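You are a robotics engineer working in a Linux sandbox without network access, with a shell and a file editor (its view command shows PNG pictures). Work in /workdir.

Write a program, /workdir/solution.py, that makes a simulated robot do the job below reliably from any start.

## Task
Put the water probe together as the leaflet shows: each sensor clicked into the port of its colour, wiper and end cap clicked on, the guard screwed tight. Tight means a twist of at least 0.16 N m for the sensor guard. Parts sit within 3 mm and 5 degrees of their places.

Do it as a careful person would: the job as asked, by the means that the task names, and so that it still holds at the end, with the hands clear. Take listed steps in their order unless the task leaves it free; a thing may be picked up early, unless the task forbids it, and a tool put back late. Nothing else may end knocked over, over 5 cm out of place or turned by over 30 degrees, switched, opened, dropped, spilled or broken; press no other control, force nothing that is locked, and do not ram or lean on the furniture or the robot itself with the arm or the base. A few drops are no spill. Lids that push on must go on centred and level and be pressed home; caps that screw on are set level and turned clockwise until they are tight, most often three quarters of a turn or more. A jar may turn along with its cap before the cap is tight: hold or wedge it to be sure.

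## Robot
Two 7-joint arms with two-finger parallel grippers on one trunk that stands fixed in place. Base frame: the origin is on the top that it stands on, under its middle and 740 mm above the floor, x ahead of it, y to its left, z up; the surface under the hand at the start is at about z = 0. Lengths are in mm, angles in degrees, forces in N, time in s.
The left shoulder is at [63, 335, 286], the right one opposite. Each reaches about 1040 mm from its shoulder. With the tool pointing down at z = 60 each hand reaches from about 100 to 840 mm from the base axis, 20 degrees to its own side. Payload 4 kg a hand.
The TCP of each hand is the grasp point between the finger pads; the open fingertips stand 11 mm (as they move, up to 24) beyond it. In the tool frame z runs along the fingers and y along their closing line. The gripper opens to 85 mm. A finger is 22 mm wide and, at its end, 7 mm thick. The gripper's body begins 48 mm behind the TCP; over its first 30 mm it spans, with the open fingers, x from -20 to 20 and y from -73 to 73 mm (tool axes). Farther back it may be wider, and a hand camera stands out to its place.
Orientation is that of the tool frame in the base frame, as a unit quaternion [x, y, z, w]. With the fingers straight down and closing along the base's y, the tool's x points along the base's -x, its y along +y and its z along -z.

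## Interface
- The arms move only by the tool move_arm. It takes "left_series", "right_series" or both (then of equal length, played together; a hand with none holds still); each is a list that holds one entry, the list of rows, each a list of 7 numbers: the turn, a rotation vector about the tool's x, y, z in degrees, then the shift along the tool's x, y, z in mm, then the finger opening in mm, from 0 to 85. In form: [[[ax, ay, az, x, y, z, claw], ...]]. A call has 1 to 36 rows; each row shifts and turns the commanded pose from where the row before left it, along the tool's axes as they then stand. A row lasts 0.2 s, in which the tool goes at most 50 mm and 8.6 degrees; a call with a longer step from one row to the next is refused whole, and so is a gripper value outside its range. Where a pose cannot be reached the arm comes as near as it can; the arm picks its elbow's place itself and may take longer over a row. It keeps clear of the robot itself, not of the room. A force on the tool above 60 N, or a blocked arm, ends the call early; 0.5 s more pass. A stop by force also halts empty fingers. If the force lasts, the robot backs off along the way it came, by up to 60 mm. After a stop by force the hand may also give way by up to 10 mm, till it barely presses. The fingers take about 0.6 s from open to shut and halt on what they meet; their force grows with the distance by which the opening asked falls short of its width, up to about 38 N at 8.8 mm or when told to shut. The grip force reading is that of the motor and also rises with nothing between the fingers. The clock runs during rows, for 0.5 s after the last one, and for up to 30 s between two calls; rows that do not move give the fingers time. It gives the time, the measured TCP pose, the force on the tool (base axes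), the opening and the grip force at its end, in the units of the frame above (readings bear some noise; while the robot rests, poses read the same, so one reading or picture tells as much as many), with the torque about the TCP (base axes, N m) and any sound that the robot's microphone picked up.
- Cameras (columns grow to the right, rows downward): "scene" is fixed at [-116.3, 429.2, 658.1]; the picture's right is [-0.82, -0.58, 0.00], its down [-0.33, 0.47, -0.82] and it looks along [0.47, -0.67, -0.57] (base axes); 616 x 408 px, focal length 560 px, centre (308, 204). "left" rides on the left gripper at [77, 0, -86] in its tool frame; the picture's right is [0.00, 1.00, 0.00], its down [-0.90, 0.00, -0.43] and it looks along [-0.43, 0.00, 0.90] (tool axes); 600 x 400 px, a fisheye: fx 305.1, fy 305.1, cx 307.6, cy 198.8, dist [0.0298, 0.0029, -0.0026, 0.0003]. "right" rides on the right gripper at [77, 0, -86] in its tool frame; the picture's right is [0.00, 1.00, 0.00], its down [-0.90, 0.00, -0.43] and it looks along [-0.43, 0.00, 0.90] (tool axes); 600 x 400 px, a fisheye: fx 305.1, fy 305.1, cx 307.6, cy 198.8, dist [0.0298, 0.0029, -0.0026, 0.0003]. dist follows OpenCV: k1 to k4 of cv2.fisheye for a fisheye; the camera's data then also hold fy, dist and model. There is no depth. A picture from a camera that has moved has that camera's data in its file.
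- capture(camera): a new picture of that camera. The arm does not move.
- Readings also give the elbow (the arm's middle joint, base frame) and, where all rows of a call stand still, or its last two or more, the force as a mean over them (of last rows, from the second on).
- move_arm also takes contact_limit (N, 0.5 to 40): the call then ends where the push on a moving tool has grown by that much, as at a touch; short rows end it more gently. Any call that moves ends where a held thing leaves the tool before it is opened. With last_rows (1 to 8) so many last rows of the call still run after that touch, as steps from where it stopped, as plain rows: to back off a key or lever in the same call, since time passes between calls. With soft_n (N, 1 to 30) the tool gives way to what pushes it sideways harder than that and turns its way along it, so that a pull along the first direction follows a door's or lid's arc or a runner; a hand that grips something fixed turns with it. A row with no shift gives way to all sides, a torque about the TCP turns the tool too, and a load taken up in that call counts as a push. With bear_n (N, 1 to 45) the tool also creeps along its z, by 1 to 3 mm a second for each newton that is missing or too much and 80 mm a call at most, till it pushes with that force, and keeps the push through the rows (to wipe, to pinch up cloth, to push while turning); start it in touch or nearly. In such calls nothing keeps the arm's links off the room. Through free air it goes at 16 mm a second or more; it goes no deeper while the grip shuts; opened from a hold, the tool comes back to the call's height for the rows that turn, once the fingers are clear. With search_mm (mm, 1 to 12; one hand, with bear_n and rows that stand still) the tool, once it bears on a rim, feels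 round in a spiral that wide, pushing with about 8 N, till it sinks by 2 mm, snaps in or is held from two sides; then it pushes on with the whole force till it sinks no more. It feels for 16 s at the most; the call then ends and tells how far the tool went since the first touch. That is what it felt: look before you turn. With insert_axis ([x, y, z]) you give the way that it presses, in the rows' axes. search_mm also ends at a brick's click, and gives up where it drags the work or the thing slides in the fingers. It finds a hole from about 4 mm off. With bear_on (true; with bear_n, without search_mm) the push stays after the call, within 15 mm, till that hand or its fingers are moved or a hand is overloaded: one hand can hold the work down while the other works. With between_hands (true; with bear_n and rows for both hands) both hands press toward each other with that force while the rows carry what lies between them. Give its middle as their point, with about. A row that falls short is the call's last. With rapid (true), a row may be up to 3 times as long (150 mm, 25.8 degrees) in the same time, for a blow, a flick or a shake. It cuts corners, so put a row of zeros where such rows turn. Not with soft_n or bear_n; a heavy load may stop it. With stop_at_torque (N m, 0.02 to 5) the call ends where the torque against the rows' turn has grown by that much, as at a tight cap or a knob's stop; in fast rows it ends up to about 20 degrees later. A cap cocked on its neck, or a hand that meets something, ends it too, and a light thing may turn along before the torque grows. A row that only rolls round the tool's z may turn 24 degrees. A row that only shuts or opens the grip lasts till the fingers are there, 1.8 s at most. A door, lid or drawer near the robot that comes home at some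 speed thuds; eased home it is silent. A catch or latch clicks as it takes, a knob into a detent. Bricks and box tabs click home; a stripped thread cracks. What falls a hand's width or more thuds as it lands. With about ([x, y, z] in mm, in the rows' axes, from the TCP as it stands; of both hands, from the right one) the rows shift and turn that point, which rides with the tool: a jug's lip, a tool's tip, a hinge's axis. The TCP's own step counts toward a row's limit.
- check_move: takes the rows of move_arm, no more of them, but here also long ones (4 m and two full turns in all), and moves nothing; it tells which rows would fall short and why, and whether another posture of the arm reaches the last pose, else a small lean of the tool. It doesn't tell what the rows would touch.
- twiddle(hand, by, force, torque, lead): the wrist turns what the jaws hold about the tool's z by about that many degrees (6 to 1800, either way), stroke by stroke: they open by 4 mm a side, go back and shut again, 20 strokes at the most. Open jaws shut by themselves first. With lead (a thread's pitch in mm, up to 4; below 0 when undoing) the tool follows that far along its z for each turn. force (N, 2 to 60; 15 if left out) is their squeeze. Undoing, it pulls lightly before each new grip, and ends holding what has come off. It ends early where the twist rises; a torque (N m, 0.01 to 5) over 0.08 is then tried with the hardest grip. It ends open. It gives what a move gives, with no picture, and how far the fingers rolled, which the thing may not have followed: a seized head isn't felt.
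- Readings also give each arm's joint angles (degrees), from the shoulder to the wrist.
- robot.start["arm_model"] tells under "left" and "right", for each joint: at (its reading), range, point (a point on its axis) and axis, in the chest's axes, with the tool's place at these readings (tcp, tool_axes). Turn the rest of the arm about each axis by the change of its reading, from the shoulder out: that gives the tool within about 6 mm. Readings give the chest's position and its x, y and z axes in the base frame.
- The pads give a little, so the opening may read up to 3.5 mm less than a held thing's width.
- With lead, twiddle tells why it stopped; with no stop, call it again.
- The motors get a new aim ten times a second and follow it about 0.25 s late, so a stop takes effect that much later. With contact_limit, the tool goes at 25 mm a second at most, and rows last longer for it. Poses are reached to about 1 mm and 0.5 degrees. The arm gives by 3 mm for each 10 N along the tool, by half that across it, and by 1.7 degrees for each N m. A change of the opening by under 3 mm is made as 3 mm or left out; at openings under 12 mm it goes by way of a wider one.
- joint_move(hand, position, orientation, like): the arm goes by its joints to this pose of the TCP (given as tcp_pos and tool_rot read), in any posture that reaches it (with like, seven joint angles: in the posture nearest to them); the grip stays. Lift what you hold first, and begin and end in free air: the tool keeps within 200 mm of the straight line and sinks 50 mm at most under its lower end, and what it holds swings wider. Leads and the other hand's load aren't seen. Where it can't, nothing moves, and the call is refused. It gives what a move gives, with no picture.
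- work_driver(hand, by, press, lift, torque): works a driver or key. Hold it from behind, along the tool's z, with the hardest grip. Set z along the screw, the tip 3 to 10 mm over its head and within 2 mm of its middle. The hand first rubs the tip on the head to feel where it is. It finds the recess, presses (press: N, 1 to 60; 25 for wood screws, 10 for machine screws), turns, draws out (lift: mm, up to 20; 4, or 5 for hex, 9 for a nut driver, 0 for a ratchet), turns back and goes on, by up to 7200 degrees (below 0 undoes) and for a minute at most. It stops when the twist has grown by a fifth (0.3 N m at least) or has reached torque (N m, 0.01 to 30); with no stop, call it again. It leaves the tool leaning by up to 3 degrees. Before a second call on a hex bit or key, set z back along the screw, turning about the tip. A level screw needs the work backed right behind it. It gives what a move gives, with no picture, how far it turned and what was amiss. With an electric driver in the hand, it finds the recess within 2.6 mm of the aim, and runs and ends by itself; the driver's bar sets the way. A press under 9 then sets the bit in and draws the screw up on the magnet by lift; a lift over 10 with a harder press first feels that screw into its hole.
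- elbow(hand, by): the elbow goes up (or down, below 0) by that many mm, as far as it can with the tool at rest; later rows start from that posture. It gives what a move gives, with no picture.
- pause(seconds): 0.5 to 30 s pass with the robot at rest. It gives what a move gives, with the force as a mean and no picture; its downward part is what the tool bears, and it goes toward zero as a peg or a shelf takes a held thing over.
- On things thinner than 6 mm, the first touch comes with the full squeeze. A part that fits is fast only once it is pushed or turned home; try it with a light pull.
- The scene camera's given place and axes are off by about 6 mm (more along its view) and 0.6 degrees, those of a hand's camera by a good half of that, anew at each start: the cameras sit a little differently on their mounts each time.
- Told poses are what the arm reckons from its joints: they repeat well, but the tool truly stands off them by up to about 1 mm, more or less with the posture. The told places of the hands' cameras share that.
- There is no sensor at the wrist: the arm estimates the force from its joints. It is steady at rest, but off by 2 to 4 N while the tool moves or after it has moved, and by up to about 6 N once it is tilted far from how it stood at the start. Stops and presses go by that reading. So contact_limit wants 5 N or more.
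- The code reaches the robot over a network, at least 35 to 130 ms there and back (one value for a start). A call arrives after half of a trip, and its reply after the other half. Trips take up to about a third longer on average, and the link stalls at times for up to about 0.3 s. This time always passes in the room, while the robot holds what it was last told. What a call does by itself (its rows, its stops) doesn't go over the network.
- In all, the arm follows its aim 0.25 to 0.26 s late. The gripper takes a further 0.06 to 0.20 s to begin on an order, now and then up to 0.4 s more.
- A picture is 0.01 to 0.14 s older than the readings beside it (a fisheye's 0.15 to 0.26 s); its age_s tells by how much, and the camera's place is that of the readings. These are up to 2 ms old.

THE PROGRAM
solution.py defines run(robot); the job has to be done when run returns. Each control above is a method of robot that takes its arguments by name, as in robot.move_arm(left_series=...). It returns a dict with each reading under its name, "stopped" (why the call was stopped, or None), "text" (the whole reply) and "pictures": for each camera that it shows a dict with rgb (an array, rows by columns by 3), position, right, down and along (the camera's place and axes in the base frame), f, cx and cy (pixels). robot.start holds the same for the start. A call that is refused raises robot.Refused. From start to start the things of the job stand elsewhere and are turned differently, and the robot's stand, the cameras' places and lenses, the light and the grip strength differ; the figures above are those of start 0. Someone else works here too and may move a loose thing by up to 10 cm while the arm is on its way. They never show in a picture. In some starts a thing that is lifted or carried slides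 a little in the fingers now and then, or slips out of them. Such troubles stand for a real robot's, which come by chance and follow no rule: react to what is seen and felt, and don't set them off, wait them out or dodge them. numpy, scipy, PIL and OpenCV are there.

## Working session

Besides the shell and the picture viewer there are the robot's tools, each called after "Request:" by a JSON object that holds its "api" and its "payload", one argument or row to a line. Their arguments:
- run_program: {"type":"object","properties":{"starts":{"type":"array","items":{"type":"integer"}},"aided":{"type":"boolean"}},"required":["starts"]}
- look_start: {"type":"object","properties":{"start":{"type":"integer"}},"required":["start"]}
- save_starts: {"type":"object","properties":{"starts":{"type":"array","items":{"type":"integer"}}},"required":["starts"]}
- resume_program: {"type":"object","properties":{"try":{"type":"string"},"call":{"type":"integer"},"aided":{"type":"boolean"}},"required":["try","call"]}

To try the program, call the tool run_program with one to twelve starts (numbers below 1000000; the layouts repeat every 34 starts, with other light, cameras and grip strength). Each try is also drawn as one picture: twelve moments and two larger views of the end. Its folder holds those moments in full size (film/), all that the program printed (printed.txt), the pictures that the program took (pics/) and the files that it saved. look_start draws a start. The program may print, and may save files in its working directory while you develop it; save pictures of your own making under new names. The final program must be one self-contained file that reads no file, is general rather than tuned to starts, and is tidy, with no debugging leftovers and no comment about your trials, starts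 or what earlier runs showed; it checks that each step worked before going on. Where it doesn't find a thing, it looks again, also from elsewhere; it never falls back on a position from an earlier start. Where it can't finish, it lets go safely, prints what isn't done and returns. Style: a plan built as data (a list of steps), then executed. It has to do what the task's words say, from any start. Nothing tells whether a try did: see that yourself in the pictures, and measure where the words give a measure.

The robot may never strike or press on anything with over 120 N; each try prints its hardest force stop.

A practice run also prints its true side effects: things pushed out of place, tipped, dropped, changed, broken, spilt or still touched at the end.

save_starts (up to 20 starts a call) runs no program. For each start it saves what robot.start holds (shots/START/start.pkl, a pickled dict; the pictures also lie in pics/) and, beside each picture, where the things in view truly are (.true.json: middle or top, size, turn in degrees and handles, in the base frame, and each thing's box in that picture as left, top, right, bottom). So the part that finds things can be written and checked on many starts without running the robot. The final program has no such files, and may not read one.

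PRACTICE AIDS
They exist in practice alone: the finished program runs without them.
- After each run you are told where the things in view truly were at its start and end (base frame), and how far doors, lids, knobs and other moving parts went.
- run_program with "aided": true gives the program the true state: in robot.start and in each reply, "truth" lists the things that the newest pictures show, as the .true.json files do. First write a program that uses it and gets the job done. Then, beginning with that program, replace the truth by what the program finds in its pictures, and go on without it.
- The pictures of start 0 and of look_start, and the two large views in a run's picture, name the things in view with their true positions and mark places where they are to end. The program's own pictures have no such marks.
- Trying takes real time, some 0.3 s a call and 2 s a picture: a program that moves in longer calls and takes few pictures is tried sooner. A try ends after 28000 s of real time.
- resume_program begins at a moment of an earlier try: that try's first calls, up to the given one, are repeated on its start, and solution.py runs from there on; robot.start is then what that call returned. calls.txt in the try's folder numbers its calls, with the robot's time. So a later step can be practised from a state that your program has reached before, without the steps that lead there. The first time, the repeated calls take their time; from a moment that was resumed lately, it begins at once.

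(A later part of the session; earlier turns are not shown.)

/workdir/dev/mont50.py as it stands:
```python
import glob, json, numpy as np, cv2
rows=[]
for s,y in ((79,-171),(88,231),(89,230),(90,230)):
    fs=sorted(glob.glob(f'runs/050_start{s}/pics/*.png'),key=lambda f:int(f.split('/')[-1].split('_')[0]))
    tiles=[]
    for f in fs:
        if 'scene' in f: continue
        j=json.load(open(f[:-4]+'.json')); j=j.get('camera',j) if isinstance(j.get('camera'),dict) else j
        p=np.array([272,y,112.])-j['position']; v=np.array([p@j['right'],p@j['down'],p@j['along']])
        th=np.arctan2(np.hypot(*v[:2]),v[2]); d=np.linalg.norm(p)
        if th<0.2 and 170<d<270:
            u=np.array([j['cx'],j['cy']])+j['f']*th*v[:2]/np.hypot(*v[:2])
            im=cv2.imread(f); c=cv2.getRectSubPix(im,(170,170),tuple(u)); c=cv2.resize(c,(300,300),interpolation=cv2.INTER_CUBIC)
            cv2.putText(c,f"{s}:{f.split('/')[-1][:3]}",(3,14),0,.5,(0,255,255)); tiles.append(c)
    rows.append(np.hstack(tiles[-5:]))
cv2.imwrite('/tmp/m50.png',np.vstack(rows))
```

View /tmp/m50.png

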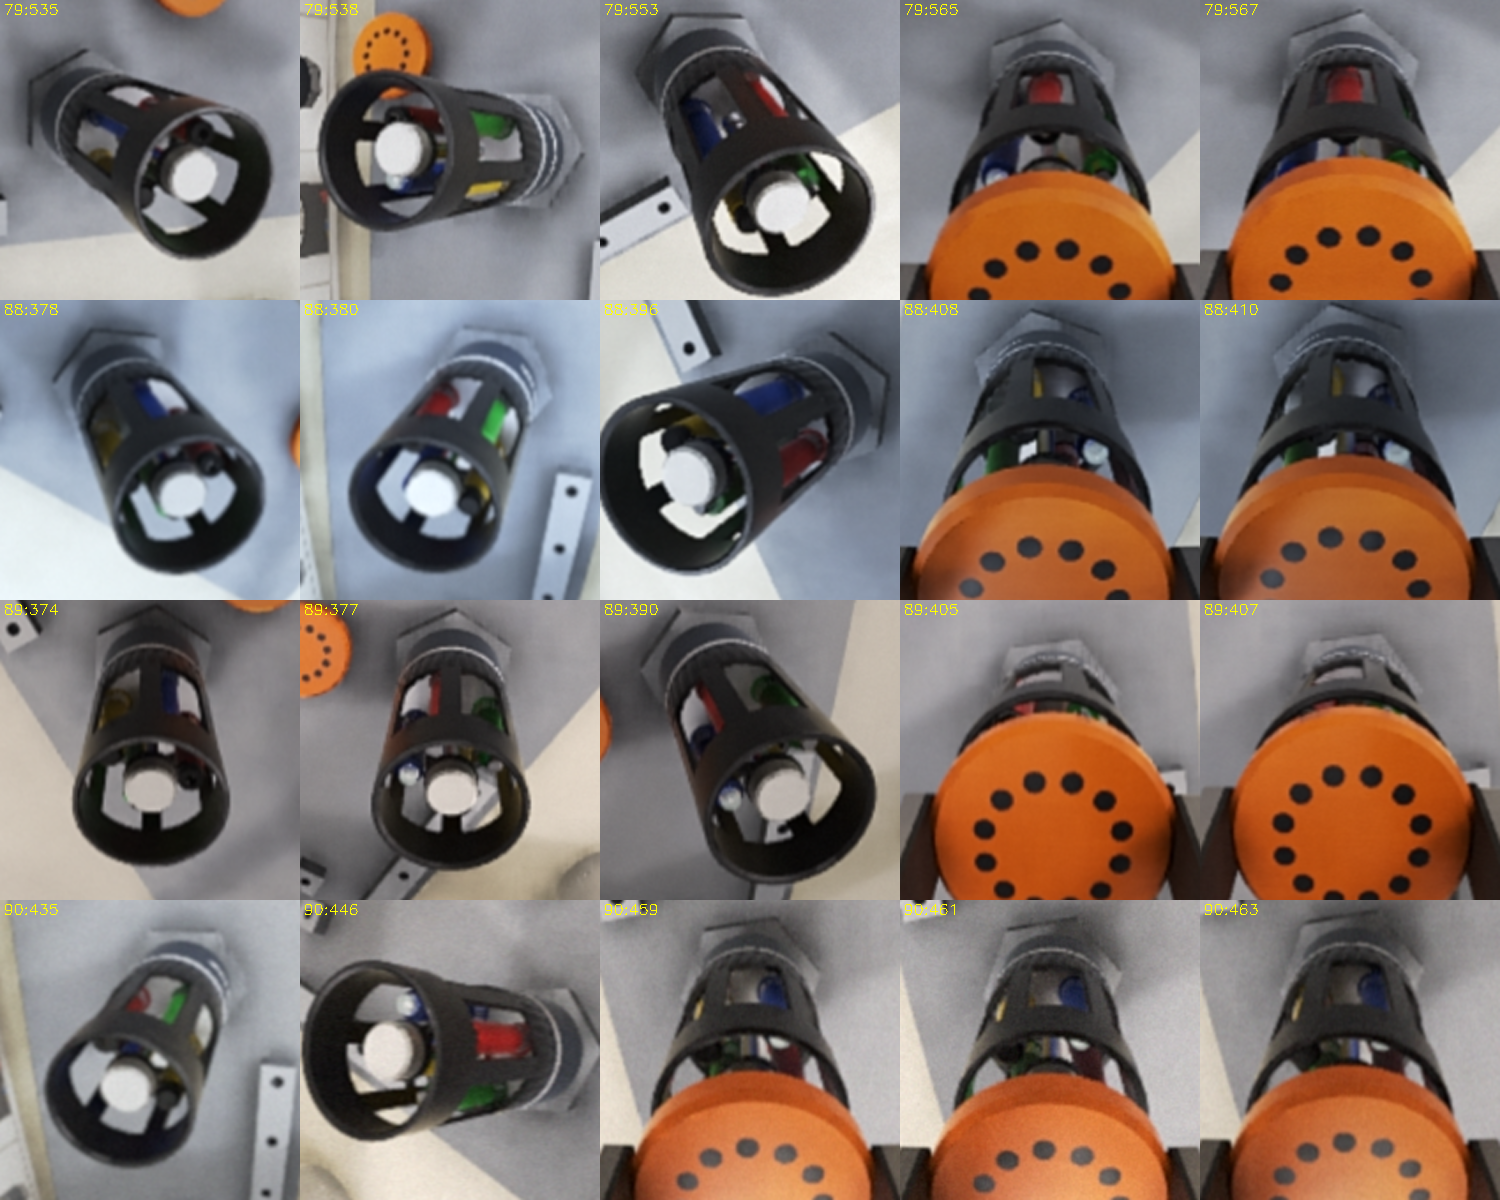

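Request:
{"api": "run_program", "payload": {
  "starts": [91,92,93,94,95,96,97,98,99,100,101,104]
}}

```text
start 91: the program ran to its end; ended at 966 s after 466 calls; force stops 0; side effects: none; picture: runs/051_start91/film.png
truly, at the start (base frame, mm): blue sensor middle [212.0, 380.0, 40.0], turned -90.0 degrees; red sensor middle [212.0, 290.0, 43.0], turned -90.0 degrees; yellow sensor middle [212.0, 335.0, 44.0], turned -90.0 degrees; green sensor middle [212.0, 425.0, 44.0], turned -90.0 degrees; wiper middle [314.0, 441.0, 16.0], turned 137.0 degrees; sensor guard middle [260.0, 115.0, 37.0], turned 142.0 degrees; end cap middle [349.0, 69.0, 17.0], turned -169.0 degrees; water probe leaflet middle [502.0, 222.0, 143.0], turned -89.0 degrees; probe body middle [272.0, 230.0, 46.0], turned -90.0 degrees; grey work board middle [287.0, 230.0, 11.0], turned -90.0 degrees
truly, at the end (base frame, mm): blue sensor middle [285.0, 241.0, 101.0], turned -25.0 degrees; red sensor middle [282.0, 216.0, 104.0], turned -99.0 degrees; yellow sensor middle [261.0, 245.0, 105.0], turned -159.0 degrees; green sensor middle [257.0, 220.0, 105.0], turned 157.0 degrees; wiper middle [271.0, 230.0, 113.0], turned 95.0 degrees; sensor guard middle [271.0, 230.0, 118.0], turned 57.0 degrees; end cap middle [271.0, 230.0, 168.0], turned -151.0 degrees
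Done: find the probe and its parts.
Done: click in the red and the blue sensor.
Done: click in the green and the yellow sensor.
Setback, trying to click in the wiper: the part is not in the fingers.
Done: click in the wiper.
Done: screw the guard tight.
Done: click on the end cap.
Done: take the hands clear.
The probe is put together.

start 92: the program ran to its end; ended at 746 s after 369 calls; force stops 0; side effects: none; picture: runs/051_start92/film.png
truly, at the start (base frame, mm): blue sensor middle [212.0, -20.0, 40.0], turned -90.0 degrees; red sensor middle [212.0, -110.0, 43.0], turned -90.0 degrees; yellow sensor middle [212.0, -65.0, 44.0], turned -90.0 degrees; green sensor middle [212.0, 25.0, 44.0], turned -90.0 degrees; wiper middle [243.0, -16.0, 16.0], turned 167.0 degrees; sensor guard middle [208.0, -301.0, 37.0], turned 149.0 degrees; end cap middle [349.0, -287.0, 17.0], turned 83.0 degrees; water probe leaflet middle [491.0, -157.0, 143.0], turned -92.0 degrees; probe body middle [272.0, -170.0, 46.0], turned -90.0 degrees; grey work board middle [287.0, -170.0, 11.0], turned -90.0 degrees
truly, at the end (base frame, mm): blue sensor middle [284.0, -158.0, 101.0], turned -89.0 degrees; red sensor middle [285.0, -183.0, 104.0], turned -75.0 degrees; yellow sensor middle [259.0, -158.0, 105.0], turned -105.0 degrees; green sensor middle [260.0, -183.0, 105.0], turned -106.0 degrees; wiper middle [272.0, -170.0, 113.0], turned 85.0 degrees; sensor guard middle [272.0, -170.0, 118.0], turned -112.0 degrees; end cap middle [272.0, -170.0, 168.0], turned 172.0 degrees
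Done: find the probe and its parts.
Done: click in the red and the blue sensor.
Done: click in the green and the yellow sensor.
Done: click in the wiper.
Done: screw the guard tight.
Done: click on the end cap.
Done: take the hands clear.
The probe is put together.

start 93: the program ran to its end; ended at 869 s after 405 calls; force stops 0; side effects: none; picture: runs/051_start93/film.png
truly, at the start (base frame, mm): blue sensor middle [212.0, 180.0, 40.0], turned -90.0 degrees; red sensor middle [212.0, 90.0, 43.0], turned -90.0 degrees; yellow sensor middle [212.0, 135.0, 44.0], turned -90.0 degrees; green sensor middle [212.0, 225.0, 44.0], turned -90.0 degrees; wiper middle [299.0, 152.0, 16.0], turned 98.0 degrees; sensor guard middle [224.0, -223.0, 35.0], turned -90.0 degrees; end cap middle [368.0, 48.0, 17.0], turned 143.0 degrees; water probe leaflet middle [501.0, 39.0, 143.0], turned -91.0 degrees; probe body middle [272.0, 30.0, 46.0], turned -90.0 degrees; grey work board middle [287.0, 30.0, 11.0], turned -90.0 degrees
truly, at the end (base frame, mm): blue sensor middle [284.0, 43.0, 101.0], turned -90.0 degrees; red sensor middle [284.0, 18.0, 104.0], turned -107.0 degrees; yellow sensor middle [259.0, 44.0, 105.0], turned -90.0 degrees; green sensor middle [259.0, 19.0, 105.0], turned -166.0 degrees; wiper middle [271.0, 31.0, 113.0], turned -66.0 degrees; sensor guard middle [271.0, 31.0, 118.0], turned -70.0 degrees; end cap middle [271.0, 31.0, 168.0], turned 84.0 degrees
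Done: find the probe and its parts.
Done: click in the red and the blue sensor.
Done: click in the green and the yellow sensor.
Done: click in the wiper.
Done: screw the guard tight.
Done: click on the end cap.
Done: take the hands clear.
The probe is put together.

start 94: the program ran to its end; ended at 1023 s after 488 calls; force stops 0; side effects: none; picture: runs/051_start94/film.png
truly, at the start (base frame, mm): blue sensor middle [212.0, 380.0, 40.0], turned -90.0 degrees; red sensor middle [212.0, 290.0, 43.0], turned -90.0 degrees; yellow sensor middle [212.0, 335.0, 44.0], turned -90.0 degrees; green sensor middle [212.0, 425.0, 44.0], turned -90.0 degrees; wiper middle [311.0, 388.0, 16.0], turned -52.0 degrees; sensor guard middle [257.0, 118.0, 37.0], turned 110.0 degrees; end cap middle [352.0, 100.0, 17.0], turned -51.0 degrees; water probe leaflet middle [494.0, 185.0, 143.0], turned -89.0 degrees; probe body middle [272.0, 230.0, 46.0], turned -90.0 degrees; grey work board middle [287.0, 230.0, 11.0], turned -90.0 degrees
truly, at the end (base frame, mm): blue sensor middle [284.0, 243.0, 101.0], turned -15.0 degrees; red sensor middle [285.0, 218.0, 104.0], turned -90.0 degrees; yellow sensor middle [259.0, 243.0, 105.0], turned -135.0 degrees; green sensor middle [260.0, 218.0, 105.0], turned 135.0 degrees; wiper middle [272.0, 230.0, 113.0], turned -46.0 degrees; sensor guard middle [272.0, 230.0, 118.0], turned -89.0 degrees; end cap middle [272.0, 230.0, 168.0], turned -65.0 degrees
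Done: find the probe and its parts.
Done: click in the red and the blue sensor.
Done: click in the green and the yellow sensor.
Setback, trying to click in the wiper: the left arm was stopped: stopped (left hand): the held thing left the tool; the commanded pose is now the measured one.
Setback, trying to click in the wiper: the left arm was stopped: stopped (left hand): the held thing left the tool; the commanded pose is now the measured one.
Done: click in the wiper.
Done: screw the guard tight.
Done: click on the end cap.
Done: take the hands clear.
The probe is put together.

start 95: the program ran to its end; ended at 809 s after 397 calls; force stops 0; side effects: none; picture: runs/051_start95/film.png
truly, at the start (base frame, mm): blue sensor middle [212.0, 180.0, 40.0], turned -90.0 degrees; red sensor middle [212.0, 90.0, 43.0], turned -90.0 degrees; yellow sensor middle [212.0, 135.0, 44.0], turned -90.0 degrees; green sensor middle [212.0, 225.0, 44.0], turned -90.0 degrees; wiper middle [236.0, -33.0, 16.0], turned 91.0 degrees; sensor guard middle [367.0, -195.0, 37.0], turned -1.0 degrees; end cap middle [353.0, 40.0, 17.0], turned 89.0 degrees; water probe leaflet middle [494.0, 30.0, 143.0], turned -90.0 degrees; probe body middle [272.0, 30.0, 46.0], turned -90.0 degrees; grey work board middle [287.0, 30.0, 11.0], turned -90.0 degrees
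truly, at the end (base frame, mm): blue sensor middle [284.0, 44.0, 101.0], turned -91.0 degrees; red sensor middle [284.0, 19.0, 104.0], turned -106.0 degrees; yellow sensor middle [259.0, 44.0, 105.0], turned -91.0 degrees; green sensor middle [259.0, 19.0, 105.0], turned -167.0 degrees; wiper middle [272.0, 31.0, 113.0], turned 42.0 degrees; sensor guard middle [272.0, 31.0, 118.0], turned -91.0 degrees; end cap middle [272.0, 31.0, 168.0], turned 102.0 degrees
Done: find the probe and its parts.
Done: click in the red and the blue sensor.
Done: click in the green and the yellow sensor.
Done: click in the wiper.
Done: screw the guard tight.
Done: click on the end cap.
Done: take the hands clear.
The probe is put together.

start 96: the program ran to its end; ended at 1114 s after 574 calls; force stops 0; side effects: none; picture: runs/051_start96/film.png
truly, at the start (base frame, mm): blue sensor middle [212.0, 380.0, 40.0], turned -90.0 degrees; red sensor middle [212.0, 290.0, 43.0], turned -90.0 degrees; yellow sensor middle [212.0, 335.0, 44.0], turned -90.0 degrees; green sensor middle [212.0, 425.0, 44.0], turned -90.0 degrees; wiper middle [263.0, 354.0, 16.0], turned -91.0 degrees; sensor guard middle [210.0, 84.0, 37.0], turned -170.0 degrees; end cap middle [343.0, 115.0, 17.0], turned -155.0 degrees; water probe leaflet middle [492.0, 230.0, 143.0], turned -93.0 degrees; probe body middle [272.0, 230.0, 46.0], turned -90.0 degrees
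truly, at the end (base frame, mm): blue sensor middle [287.0, 240.0, 101.0], turned -20.0 degrees; red sensor middle [285.0, 215.0, 104.0], turned -95.0 degrees; yellow sensor middle [262.0, 242.0, 105.0], turned -141.0 degrees; green sensor middle [260.0, 217.0, 105.0], turned 128.0 degrees; wiper middle [274.0, 229.0, 113.0], turned -105.0 degrees; sensor guard middle [274.0, 229.0, 118.0], turned 61.0 degrees; end cap middle [274.0, 229.0, 168.0], turned -132.0 degrees
Done: find the probe and its parts.
Done: click in the red and the blue sensor.
Done: click in the green and the yellow sensor.
Setback, trying to click in the wiper: the part is not in the fingers.
Setback, trying to click in the wiper: the part is not in the fingers.
Setback, trying to click in the wiper: the wiper is not in its place.
Done: click in the wiper.
Done: screw the guard tight.
Done: click on the end cap.
Done: take the hands clear.
The probe is put together.

start 97: the program ran to its end; ended at 985 s after 480 calls; force stops 0; side effects: none; picture: runs/051_start97/film.png
truly, at the start (base frame, mm): blue sensor middle [212.0, -20.0, 40.0], turned -90.0 degrees; red sensor middle [212.0, -110.0, 43.0], turned -90.0 degrees; yellow sensor middle [212.0, -65.0, 44.0], turned -90.0 degrees; green sensor middle [212.0, 25.0, 44.0], turned -90.0 degrees; wiper middle [198.0, 88.0, 8.0], turned -136.0 degrees; sensor guard middle [223.0, -303.0, 37.0], turned -172.0 degrees; end cap middle [363.0, -183.0, 17.0], turned 11.0 degrees; water probe leaflet middle [490.0, -182.0, 143.0], turned -90.0 degrees; probe body middle [272.0, -170.0, 46.0], turned -90.0 degrees; grey work board middle [287.0, -170.0, 11.0], turned -90.0 degrees
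truly, at the end (base frame, mm): blue sensor middle [287.0, -159.0, 101.0], turned -97.0 degrees; red sensor middle [284.0, -183.0, 104.0], turned -67.0 degrees; yellow sensor middle [262.0, -155.0, 105.0], turned -113.0 degrees; green sensor middle [259.0, -180.0, 105.0], turned -97.0 degrees; wiper middle [273.0, -169.0, 113.0], turned -107.0 degrees; sensor guard middle [273.0, -169.0, 118.0], turned 46.0 degrees; end cap middle [273.0, -169.0, 168.0], turned 17.0 degrees
Done: find the probe and its parts.
Done: click in the red and the blue sensor.
Done: click in the green and the yellow sensor.
Setback, trying to click in the wiper: something is in the way to the wiper.
Done: click in the wiper.
Done: screw the guard tight.
Done: click on the end cap.
Done: take the hands clear.
The probe is put together.

start 98: the program ran to its end; ended at 734 s after 365 calls; force stops 0; side effects: none; picture: runs/051_start98/film.png
truly, at the start (base frame, mm): blue sensor middle [212.0, -20.0, 40.0], turned -90.0 degrees; red sensor middle [212.0, -110.0, 43.0], turned -90.0 degrees; yellow sensor middle [212.0, -65.0, 44.0], turned -90.0 degrees; green sensor middle [212.0, 25.0, 44.0], turned -90.0 degrees; wiper middle [359.0, 71.0, 12.0], turned 108.0 degrees; sensor guard middle [360.0, -401.0, 37.0], turned -90.0 degrees; end cap middle [325.0, -269.0, 17.0], turned -21.0 degrees; water probe leaflet middle [490.0, -116.0, 143.0], turned -86.0 degrees; probe body middle [272.0, -170.0, 46.0], turned -90.0 degrees; grey work board middle [287.0, -170.0, 11.0], turned -90.0 degrees
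truly, at the end (base frame, mm): blue sensor middle [285.0, -158.0, 101.0], turned -94.0 degrees; red sensor middle [283.0, -183.0, 104.0], turned -78.0 degrees; yellow sensor middle [260.0, -157.0, 105.0], turned -107.0 degrees; green sensor middle [259.0, -181.0, 105.0], turned -109.0 degrees; wiper middle [272.0, -170.0, 113.0], turned 82.0 degrees; sensor guard middle [272.0, -170.0, 118.0], turned -94.0 degrees; end cap middle [272.0, -170.0, 168.0], turned -22.0 degrees
Done: find the probe and its parts.
Done: click in the red and the blue sensor.
Done: click in the green and the yellow sensor.
Done: click in the wiper.
Done: screw the guard tight.
Done: click on the end cap.
Done: take the hands clear.
The probe is put together.

start 99: the program ran to its end; ended at 801 s after 382 calls; force stops 0; side effects: none; picture: runs/051_start99/film.png
truly, at the start (base frame, mm): blue sensor middle [212.0, 180.0, 40.0], turned -90.0 degrees; red sensor middle [212.0, 90.0, 43.0], turned -90.0 degrees; yellow sensor middle [212.0, 135.0, 44.0], turned -90.0 degrees; green sensor middle [212.0, 225.0, 44.0], turned -90.0 degrees; wiper middle [302.0, 268.0, 12.0], turned 118.0 degrees; sensor guard middle [206.0, -152.0, 37.0], turned 180.0 degrees; end cap middle [354.0, -173.0, 17.0], turned -23.0 degrees; water probe leaflet middle [489.0, -35.0, 143.0], turned -92.0 degrees; probe body middle [272.0, 30.0, 46.0], turned -90.0 degrees; grey work board middle [287.0, 30.0, 11.0], turned -90.0 degrees
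truly, at the end (base frame, mm): blue sensor middle [284.0, 42.0, 101.0], turned -90.0 degrees; red sensor middle [284.0, 17.0, 104.0], turned -106.0 degrees; yellow sensor middle [259.0, 43.0, 105.0], turned -31.0 degrees; green sensor middle [259.0, 18.0, 105.0], turned -172.0 degrees; wiper middle [272.0, 30.0, 113.0], turned 60.0 degrees; sensor guard middle [272.0, 30.0, 118.0], turned -92.0 degrees; end cap middle [272.0, 30.0, 168.0], turned -53.0 degrees
Done: find the probe and its parts.
Done: click in the red and the blue sensor.
Done: click in the green and the yellow sensor.
Done: click in the wiper.
Done: screw the guard tight.
Done: click on the end cap.
Done: take the hands clear.
The probe is put together.

start 100: the program ran to its end; ended at 805 s after 394 calls; force stops 0; side effects: none; picture: runs/051_start100/film.png
truly, at the start (base frame, mm): blue sensor middle [212.0, -20.0, 40.0], turned -90.0 degrees; red sensor middle [212.0, -110.0, 43.0], turned -90.0 degrees; yellow sensor middle [212.0, -65.0, 44.0], turned -90.0 degrees; green sensor middle [212.0, 25.0, 44.0], turned -90.0 degrees; wiper middle [233.0, 68.0, 12.0], turned 89.0 degrees; sensor guard middle [231.0, -276.0, 37.0], turned 131.0 degrees; end cap middle [344.0, -281.0, 17.0], turned 23.0 degrees; water probe leaflet middle [499.0, -253.0, 143.0], turned -90.0 degrees
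truly, at the end (base frame, mm): blue sensor middle [285.0, -159.0, 101.0], turned -91.0 degrees; red sensor middle [284.0, -184.0, 104.0], turned -77.0 degrees; yellow sensor middle [260.0, -158.0, 105.0], turned -108.0 degrees; green sensor middle [259.0, -183.0, 105.0], turned -108.0 degrees; wiper middle [272.0, -171.0, 113.0], turned 54.0 degrees; sensor guard middle [272.0, -171.0, 118.0], turned 61.0 degrees; end cap middle [272.0, -171.0, 168.0], turned 36.0 degrees
Done: find the probe and its parts.
Done: click in the red and the blue sensor.
Done: click in the green and the yellow sensor.
Done: click in the wiper.
Done: screw the guard tight.
Done: click on the end cap.
Done: take the hands clear.
The probe is put together.

start 101: the program ran to its end; ended at 772 s after 377 calls; force stops 0; side effects: none; picture: runs/051_start101/film.png
truly, at the start (base frame, mm): blue sensor middle [212.0, 280.0, 40.0], turned -90.0 degrees; red sensor middle [212.0, 190.0, 43.0], turned -90.0 degrees; yellow sensor middle [212.0, 235.0, 44.0], turned -90.0 degrees; green sensor middle [212.0, 325.0, 44.0], turned -90.0 degrees; wiper middle [295.0, 289.0, 16.0], turned 69.0 degrees; sensor guard middle [181.0, 48.0, 36.0], turned 180.0 degrees; end cap middle [360.0, 73.0, 17.0], turned -148.0 degrees; water probe leaflet middle [491.0, 106.0, 143.0], turned -91.0 degrees; probe body middle [272.0, 130.0, 46.0], turned -90.0 degrees; grey work board middle [287.0, 130.0, 11.0], turned -90.0 degrees
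truly, at the end (base frame, mm): blue sensor middle [285.0, 143.0, 101.0], turned -106.0 degrees; red sensor middle [285.0, 118.0, 104.0], turned -106.0 degrees; green sensor middle [260.0, 118.0, 105.0], turned 106.0 degrees; wiper middle [272.0, 130.0, 113.0], turned 41.0 degrees; sensor guard middle [272.0, 130.0, 118.0], turned -91.0 degrees; end cap middle [272.0, 130.0, 168.0], turned -149.0 degrees
Done: find the probe and its parts.
Done: click in the red and the blue sensor.
Done: click in the green and the yellow sensor.
Done: click in the wiper.
Done: screw the guard tight.
Done: click on the end cap.
Done: take the hands clear.
The probe is put together.

start 104: the program ran to its end; ended at 863 s after 427 calls; force stops 0; side effects: none; picture: runs/051_start104/film.png
truly, at the start (base frame, mm): blue sensor middle [162.0, 330.0, 40.0], turned -90.0 degrees; red sensor middle [162.0, 240.0, 43.0], turned -90.0 degrees; yellow sensor middle [162.0, 285.0, 44.0], turned -90.0 degrees; green sensor middle [162.0, 375.0, 44.0], turned -90.0 degrees; wiper middle [235.0, 317.0, 16.0], turned 109.0 degrees; sensor guard middle [175.0, 60.0, 37.0], turned -178.0 degrees; end cap middle [273.0, 40.0, 17.0], turned 63.0 degrees; water probe leaflet middle [440.0, 271.0, 143.0], turned -94.0 degrees; probe body middle [222.0, 180.0, 46.0], turned -90.0 degrees; grey work board middle [237.0, 180.0, 11.0], turned -90.0 degrees
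truly, at the end (base frame, mm): blue sensor middle [235.0, 191.0, 101.0], turned -37.0 degrees; red sensor middle [232.0, 167.0, 104.0], turned -113.0 degrees; yellow sensor middle [210.0, 195.0, 105.0], turned -128.0 degrees; green sensor middle [207.0, 170.0, 105.0], turned 97.0 degrees; wiper middle [221.0, 181.0, 113.0], turned -56.0 degrees; sensor guard middle [221.0, 181.0, 118.0], turned -7.0 degrees; end cap middle [221.0, 181.0, 168.0], turned 119.0 degrees
Done: find the probe and its parts.
Done: click in the red and the blue sensor.
Done: click in the green and the yellow sensor.
Done: click in the wiper.
Setback, trying to screw the guard tight: the part is not in the fingers.
Done: screw the guard tight.
Done: click on the end cap.
Done: take the hands clear.
The probe is put together.
```

```bash
cd /workdir; cmp solution.py dev/final_050.py && echo same; ls runs | tail -3
```

```text
same
051_start97
051_start98
051_start99
```

Request:
{"api": "run_program", "payload": {
  "starts": [102,103,105,106,107,108,109,110,111,112]
}}

```text
start 102: the program ran to its end; ended at 798 s after 391 calls; force stops 0; side effects: none; picture: runs/052_start102/film.png
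truly, at the start (base frame, mm): blue sensor middle [212.0, -20.0, 40.0], turned -90.0 degrees; red sensor middle [212.0, -110.0, 43.0], turned -90.0 degrees; yellow sensor middle [212.0, -65.0, 44.0], turned -90.0 degrees; green sensor middle [212.0, 25.0, 44.0], turned -90.0 degrees; wiper middle [254.0, 17.0, 16.0], turned -178.0 degrees; sensor guard middle [221.0, -260.0, 37.0], turned 149.0 degrees; end cap middle [334.0, -281.0, 17.0], turned 177.0 degrees; water probe leaflet middle [498.0, -81.0, 143.0], turned -89.0 degrees; probe body middle [272.0, -170.0, 46.0], turned -90.0 degrees; grey work board middle [287.0, -170.0, 11.0], turned -90.0 degrees
truly, at the end (base frame, mm): blue sensor middle [285.0, -158.0, 101.0], turned -90.0 degrees; red sensor middle [284.0, -183.0, 104.0], turned -75.0 degrees; yellow sensor middle [260.0, -158.0, 105.0], turned -105.0 degrees; green sensor middle [259.0, -183.0, 105.0], turned -106.0 degrees; wiper middle [272.0, -170.0, 113.0], turned 114.0 degrees; sensor guard middle [272.0, -170.0, 118.0], turned 61.0 degrees; end cap middle [272.0, -170.0, 168.0], turned -95.0 degrees
Done: find the probe and its parts.
Done: click in the red and the blue sensor.
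Done: click in the green and the yellow sensor.
Done: click in the wiper.
Done: screw the guard tight.
Done: click on the end cap.
Done: take the hands clear.
The probe is put together.

start 103: the program ran to its end; ended at 719 s after 360 calls; force stops 0; side effects: none; picture: runs/052_start103/film.png
truly, at the start (base frame, mm): blue sensor middle [212.0, 380.0, 40.0], turned -90.0 degrees; red sensor middle [212.0, 290.0, 43.0], turned -90.0 degrees; yellow sensor middle [212.0, 335.0, 44.0], turned -90.0 degrees; green sensor middle [212.0, 425.0, 44.0], turned -90.0 degrees; wiper middle [302.0, 352.0, 16.0], turned 93.0 degrees; sensor guard middle [215.0, -1.0, 37.0], turned -90.0 degrees; end cap middle [343.0, 101.0, 17.0], turned 135.0 degrees; water probe leaflet middle [493.0, 222.0, 143.0], turned -93.0 degrees; probe body middle [272.0, 230.0, 46.0], turned -90.0 degrees; grey work board middle [287.0, 230.0, 11.0], turned -90.0 degrees
truly, at the end (base frame, mm): blue sensor middle [285.0, 242.0, 101.0], turned -17.0 degrees; red sensor middle [284.0, 217.0, 104.0], turned -107.0 degrees; yellow sensor middle [260.0, 243.0, 105.0], turned -153.0 degrees; green sensor middle [259.0, 218.0, 105.0], turned 163.0 degrees; wiper middle [272.0, 230.0, 113.0], turned 56.0 degrees; sensor guard middle [272.0, 230.0, 118.0], turned 41.0 degrees; end cap middle [272.0, 230.0, 168.0], turned 161.0 degrees
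Done: find the probe and its parts.
Done: click in the red and the blue sensor.
Done: click in the green and the yellow sensor.
Done: click in the wiper.
Done: screw the guard tight.
Done: click on the end cap.
Done: take the hands clear.
The probe is put together.

start 105: the program ran to its end; ended at 875 s after 411 calls; force stops 0; side effects: none; picture: runs/052_start105/film.png
truly, at the start (base frame, mm): blue sensor middle [212.0, -20.0, 40.0], turned -90.0 degrees; red sensor middle [212.0, -110.0, 43.0], turned -90.0 degrees; yellow sensor middle [212.0, -65.0, 44.0], turned -90.0 degrees; green sensor middle [212.0, 25.0, 44.0], turned -90.0 degrees; wiper middle [182.0, 79.0, 12.0], turned 143.0 degrees; sensor guard middle [230.0, -321.0, 37.0], turned 151.0 degrees; end cap middle [376.0, -205.0, 17.0], turned -86.0 degrees; water probe leaflet middle [499.0, -164.0, 143.0], turned -91.0 degrees; probe body middle [272.0, -170.0, 46.0], turned -90.0 degrees; grey work board middle [287.0, -170.0, 11.0], turned -90.0 degrees
truly, at the end (base frame, mm): blue sensor middle [286.0, -158.0, 101.0], turned -93.0 degrees; red sensor middle [285.0, -183.0, 104.0], turned -78.0 degrees; green sensor middle [260.0, -182.0, 105.0], turned -108.0 degrees; wiper middle [273.0, -170.0, 113.0], turned -65.0 degrees; sensor guard middle [273.0, -170.0, 118.0], turned 131.0 degrees; end cap middle [273.0, -170.0, 168.0], turned -90.0 degrees
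Done: find the probe and its parts.
Done: click in the red and the blue sensor.
Done: click in the green and the yellow sensor.
Done: click in the wiper.
Done: screw the guard tight.
Done: click on the end cap.
Done: take the hands clear.
The probe is put together.

start 106: the program ran to its end; ended at 789 s after 374 calls; force stops 0; side effects: none; picture: runs/052_start106/film.png
truly, at the start (base frame, mm): blue sensor middle [212.0, 180.0, 40.0], turned -90.0 degrees; red sensor middle [212.0, 90.0, 43.0], turned -90.0 degrees; yellow sensor middle [212.0, 135.0, 44.0], turned -90.0 degrees; green sensor middle [212.0, 225.0, 44.0], turned -90.0 degrees; wiper middle [295.0, 259.0, 12.0], turned 137.0 degrees; sensor guard middle [171.0, -188.0, 35.0], turned 180.0 degrees; end cap middle [366.0, -158.0, 17.0], turned 165.0 degrees; water probe leaflet middle [502.0, -74.0, 143.0], turned -91.0 degrees; probe body middle [272.0, 30.0, 46.0], turned -90.0 degrees; grey work board middle [287.0, 30.0, 11.0], turned -90.0 degrees
truly, at the end (base frame, mm): blue sensor middle [284.0, 42.0, 101.0], turned -90.0 degrees; red sensor middle [284.0, 17.0, 104.0], turned -106.0 degrees; yellow sensor middle [259.0, 42.0, 105.0], turned -88.0 degrees; green sensor middle [259.0, 17.0, 105.0], turned -165.0 degrees; wiper middle [272.0, 30.0, 113.0], turned 45.0 degrees; sensor guard middle [272.0, 30.0, 118.0], turned 157.0 degrees; end cap middle [272.0, 30.0, 168.0], turned 164.0 degrees
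Done: find the probe and its parts.
Done: click in the red and the blue sensor.
Done: click in the green and the yellow sensor.
Done: click in the wiper.
Done: screw the guard tight.
Done: click on the end cap.
Done: take the hands clear.
The probe is put together.

start 107: the program ran to its end; ended at 877 s after 429 calls; force stops 0; side effects: none; picture: runs/052_start107/film.png
truly, at the start (base frame, mm): blue sensor middle [212.0, 380.0, 40.0], turned -90.0 degrees; red sensor middle [212.0, 290.0, 43.0], turned -90.0 degrees; yellow sensor middle [212.0, 335.0, 44.0], turned -90.0 degrees; green sensor middle [212.0, 425.0, 44.0], turned -90.0 degrees; wiper middle [305.0, 291.0, 16.0], turned 102.0 degrees; sensor guard middle [212.0, 88.0, 37.0], turned 121.0 degrees; end cap middle [358.0, 61.0, 17.0], turned 125.0 degrees; water probe leaflet middle [500.0, 180.0, 143.0], turned -92.0 degrees; probe body middle [272.0, 230.0, 46.0], turned -90.0 degrees; grey work board middle [287.0, 230.0, 11.0], turned -90.0 degrees
truly, at the end (base frame, mm): blue sensor middle [285.0, 243.0, 101.0], turned -23.0 degrees; red sensor middle [282.0, 218.0, 104.0], turned -98.0 degrees; yellow sensor middle [260.0, 246.0, 105.0], turned -143.0 degrees; green sensor middle [257.0, 221.0, 105.0], turned 127.0 degrees; wiper middle [271.0, 232.0, 113.0], turned 56.0 degrees; sensor guard middle [271.0, 232.0, 118.0], turned -98.0 degrees; end cap middle [271.0, 232.0, 168.0], turned 84.0 degrees
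Done: find the probe and its parts.
Done: click in the red and the blue sensor.
Done: click in the green and the yellow sensor.
Done: click in the wiper.
Done: screw the guard tight.
Done: click on the end cap.
Done: take the hands clear.
The probe is put together.

start 108: the program ran to its end; ended at 836 s after 387 calls; force stops 0; side effects: none; picture: runs/052_start108/film.png
truly, at the start (base frame, mm): blue sensor middle [212.0, 180.0, 40.0], turned -90.0 degrees; red sensor middle [212.0, 90.0, 43.0], turned -90.0 degrees; yellow sensor middle [212.0, 135.0, 44.0], turned -90.0 degrees; green sensor middle [212.0, 225.0, 44.0], turned -90.0 degrees; wiper middle [310.0, 158.0, 16.0], turned 109.0 degrees; sensor guard middle [206.0, -54.0, 37.0], turned 171.0 degrees; end cap middle [365.0, 74.0, 17.0], turned 110.0 degrees; water probe leaflet middle [498.0, 54.0, 143.0], turned -90.0 degrees; probe body middle [272.0, 30.0, 46.0], turned -90.0 degrees; grey work board middle [287.0, 30.0, 11.0], turned -90.0 degrees
truly, at the end (base frame, mm): blue sensor middle [284.0, 41.0, 101.0], turned -90.0 degrees; red sensor middle [284.0, 16.0, 104.0], turned -106.0 degrees; yellow sensor middle [259.0, 41.0, 105.0], turned -31.0 degrees; green sensor middle [259.0, 16.0, 105.0], turned -165.0 degrees; wiper middle [271.0, 29.0, 113.0], turned 65.0 degrees; sensor guard middle [271.0, 29.0, 118.0], turned -47.0 degrees; end cap middle [271.0, 29.0, 168.0], turned 34.0 degrees
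Done: find the probe and its parts.
Done: click in the red and the blue sensor.
Done: click in the green and the yellow sensor.
Done: click in the wiper.
Done: screw the guard tight.
Done: click on the end cap.
Done: take the hands clear.
The probe is put together.

start 109: the program ran to its end; ended at 785 s after 385 calls; force stops 0; side effects: none; picture: runs/052_start109/film.png
truly, at the start (base frame, mm): blue sensor middle [212.0, 280.0, 40.0], turned -90.0 degrees; red sensor middle [212.0, 190.0, 43.0], turned -90.0 degrees; yellow sensor middle [212.0, 235.0, 44.0], turned -90.0 degrees; green sensor middle [212.0, 325.0, 44.0], turned -90.0 degrees; wiper middle [321.0, 219.0, 16.0], turned -17.0 degrees; sensor guard middle [241.0, 21.0, 37.0], turned -146.0 degrees; end cap middle [357.0, 78.0, 17.0], turned -147.0 degrees; water probe leaflet middle [493.0, 170.0, 143.0], turned -89.0 degrees; probe body middle [272.0, 130.0, 46.0], turned -90.0 degrees; grey work board middle [287.0, 130.0, 11.0], turned -90.0 degrees
truly, at the end (base frame, mm): blue sensor middle [283.0, 142.0, 101.0], turned -18.0 degrees; red sensor middle [281.0, 117.0, 104.0], turned -107.0 degrees; yellow sensor middle [258.0, 144.0, 105.0], turned -64.0 degrees; green sensor middle [256.0, 119.0, 105.0], turned 103.0 degrees; wiper middle [270.0, 131.0, 113.0], turned 84.0 degrees; sensor guard middle [270.0, 131.0, 118.0], turned 169.0 degrees; end cap middle [270.0, 131.0, 168.0], turned -135.0 degrees
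Done: find the probe and its parts.
Done: click in the red and the blue sensor.
Done: click in the green and the yellow sensor.
Done: click in the wiper.
Done: screw the guard tight.
Done: click on the end cap.
Done: take the hands clear.
The probe is put together.

start 110: the program ran to its end; ended at 864 s after 436 calls; force stops 0; side effects: none; picture: runs/052_start110/film.png
truly, at the start (base frame, mm): blue sensor middle [212.0, 380.0, 40.0], turned -90.0 degrees; red sensor middle [212.0, 290.0, 43.0], turned -90.0 degrees; yellow sensor middle [212.0, 335.0, 44.0], turned -90.0 degrees; green sensor middle [212.0, 425.0, 44.0], turned -90.0 degrees; wiper middle [275.0, 302.0, 16.0], turned -159.0 degrees; sensor guard middle [254.0, 151.0, 37.0], turned -120.0 degrees; end cap middle [363.0, 101.0, 17.0], turned 5.0 degrees; water probe leaflet middle [494.0, 218.0, 143.0], turned -90.0 degrees; probe body middle [272.0, 230.0, 46.0], turned -90.0 degrees; grey work board middle [287.0, 230.0, 11.0], turned -90.0 degrees
truly, at the end (base frame, mm): blue sensor middle [288.0, 242.0, 101.0], turned -23.0 degrees; red sensor middle [285.0, 217.0, 104.0], turned -97.0 degrees; yellow sensor middle [264.0, 245.0, 105.0], turned -157.0 degrees; green sensor middle [260.0, 220.0, 105.0], turned 159.0 degrees; wiper middle [274.0, 231.0, 113.0], turned 55.0 degrees; sensor guard middle [274.0, 231.0, 118.0], turned 60.0 degrees; end cap middle [274.0, 231.0, 168.0], turned 25.0 degrees
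Done: find the probe and its parts.
Done: click in the red and the blue sensor.
Done: click in the green and the yellow sensor.
Done: click in the wiper.
Done: screw the guard tight.
Done: click on the end cap.
Done: take the hands clear.
The probe is put together.

start 111: the program ran to its end; ended at 723 s after 368 calls; force stops 0; side effects: none; picture: runs/052_start111/film.png
truly, at the start (base frame, mm): blue sensor middle [212.0, 280.0, 40.0], turned -90.0 degrees; red sensor middle [212.0, 190.0, 43.0], turned -90.0 degrees; yellow sensor middle [212.0, 235.0, 44.0], turned -90.0 degrees; green sensor middle [212.0, 325.0, 44.0], turned -90.0 degrees; wiper middle [260.0, 394.0, 12.0], turned -19.0 degrees; sensor guard middle [263.0, 36.0, 37.0], turned -150.0 degrees; end cap middle [325.0, 235.0, 17.0], turned 151.0 degrees; water probe leaflet middle [488.0, 114.0, 143.0], turned -91.0 degrees; probe body middle [272.0, 130.0, 46.0], turned -90.0 degrees; grey work board middle [287.0, 130.0, 11.0], turned -90.0 degrees
truly, at the end (base frame, mm): blue sensor middle [284.0, 143.0, 101.0], turned -108.0 degrees; red sensor middle [283.0, 118.0, 104.0], turned -108.0 degrees; yellow sensor middle [259.0, 144.0, 105.0], turned -62.0 degrees; green sensor middle [258.0, 119.0, 105.0], turned 117.0 degrees; wiper middle [271.0, 131.0, 113.0], turned 87.0 degrees; sensor guard middle [271.0, 131.0, 118.0], turned 85.0 degrees; end cap middle [271.0, 131.0, 168.0], turned 146.0 degrees
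Done: find the probe and its parts.
Done: click in the red and the blue sensor.
Done: click in the green and the yellow sensor.
Done: click in the wiper.
Done: screw the guard tight.
Done: click on the end cap.
Done: take the hands clear.
The probe is put together.

start 112: the program ran to its end; ended at 1027 s after 531 calls; force stops 0; side effects: none; picture: runs/052_start112/film.png
truly, at the start (base frame, mm): blue sensor middle [212.0, -20.0, 40.0], turned -90.0 degrees; red sensor middle [212.0, -110.0, 43.0], turned -90.0 degrees; yellow sensor middle [212.0, -65.0, 44.0], turned -90.0 degrees; green sensor middle [212.0, 25.0, 44.0], turned -90.0 degrees; wiper middle [307.0, 75.0, 12.0], turned -13.0 degrees; sensor guard middle [260.0, -425.0, 35.0], turned -90.0 degrees; end cap middle [324.0, -258.0, 17.0], turned -81.0 degrees; water probe leaflet middle [498.0, -165.0, 143.0], turned -92.0 degrees; probe body middle [272.0, -170.0, 46.0], turned -90.0 degrees; grey work board middle [287.0, -170.0, 11.0], turned -90.0 degrees
truly, at the end (base frame, mm): blue sensor middle [284.0, -157.0, 101.0], turned -88.0 degrees; red sensor middle [285.0, -182.0, 104.0], turned -74.0 degrees; yellow sensor middle [259.0, -158.0, 105.0], turned -103.0 degrees; green sensor middle [260.0, -183.0, 105.0], turned -104.0 degrees; wiper middle [272.0, -170.0, 113.0], turned 93.0 degrees; sensor guard middle [272.0, -170.0, 118.0], turned 48.0 degrees; end cap middle [272.0, -170.0, 168.0], turned 8.0 degrees
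Done: find the probe and its parts.
Done: click in the red and the blue sensor.
Done: click in the green and the yellow sensor.
Setback, trying to click in the wiper: the wiper does not go in.
Done: click in the wiper.
Done: screw the guard tight.
Done: click on the end cap.
Done: take the hands clear.
The probe is put together.
```

```bash
cd /workdir && sed -i 's/for s,y in .*/for s,y in ((101,130),(105,-170)):/; s#runs/050_start{s}#runs/05[12]_start{s}#' dev/mont50.py && python dev/mont50.py; cmp solution.py dev/final_050.py && echo same; grep -H Setback runs/05[012]_start*/printed.txt | sed 's#runs/05._start##; s#/printed.txt:Setback, trying to##; s/stopped (.*hand): //; s/; the commanded.*//' | sort -n; grep -l "put together" runs/05[012]_start*/printed.txt | wc -l; grep -n "^TIGHT\|^import\|^from" solution.py; head -8 solution.py
```

```text
same
79 click in the red and the blue sensor: the left arm does not reach there.
79 click in the red and the blue sensor: the left arm was stopped: the held thing left the tool
80 click in the wiper: the left arm was stopped: the held thing left the tool
82 click in the green and the yellow sensor: the right arm was stopped: the held thing left the tool
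83 click on the end cap: the right arm was stopped: the held thing left the tool
86 click in the wiper: the left arm was stopped: the held thing left the tool
90 click in the wiper: the left arm was stopped: the held thing left the tool
91 click in the wiper: the part is not in the fingers.
94 click in the wiper: the left arm was stopped: the held thing left the tool
94 click in the wiper: the left arm was stopped: the held thing left the tool
96 click in the wiper: the part is not in the fingers.
96 click in the wiper: the part is not in the fingers.
96 click in the wiper: the wiper is not in its place.
97 click in the wiper: something is in the way to the wiper.
104 screw the guard tight: the part is not in the fingers.
112 click in the wiper: the wiper does not go in.
34
3:from contextlib import suppress
4:from copy import copy
5:from dataclasses import dataclass, field, replace
6:from itertools import permutations, product
8:import cv2
9:import numpy as np
10:from scipy import ndimage
11:from scipy.optimize import least_squares
12:from scipy.sparse.csgraph import csgraph_from_dense, dijkstra
13:from scipy.spatial.transform import Rotation
1823:TIGHT = 0.3             # N m
"""Put the water probe together: four sensors, the wiper, the guard and the end cap."""

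from contextlib import suppress
from copy import copy
from dataclasses import dataclass, field, replace
from itertools import permutations, product

import cv2
```

View /tmp/m50.png

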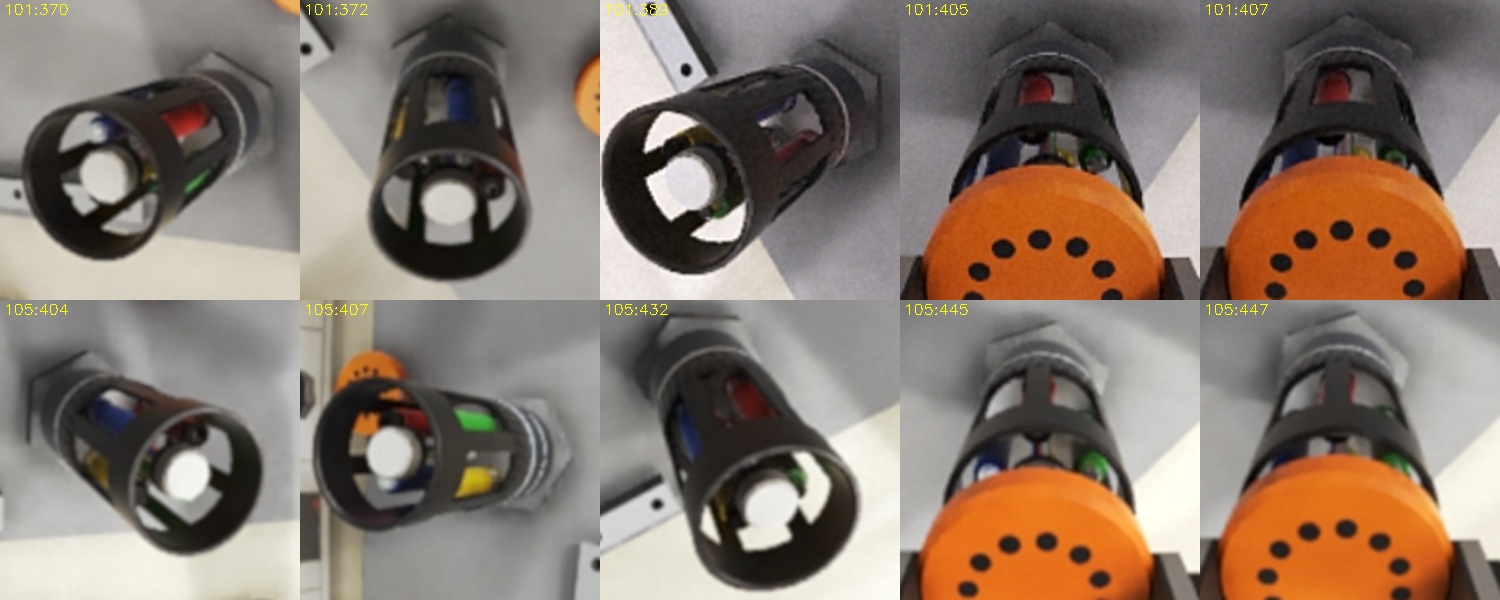

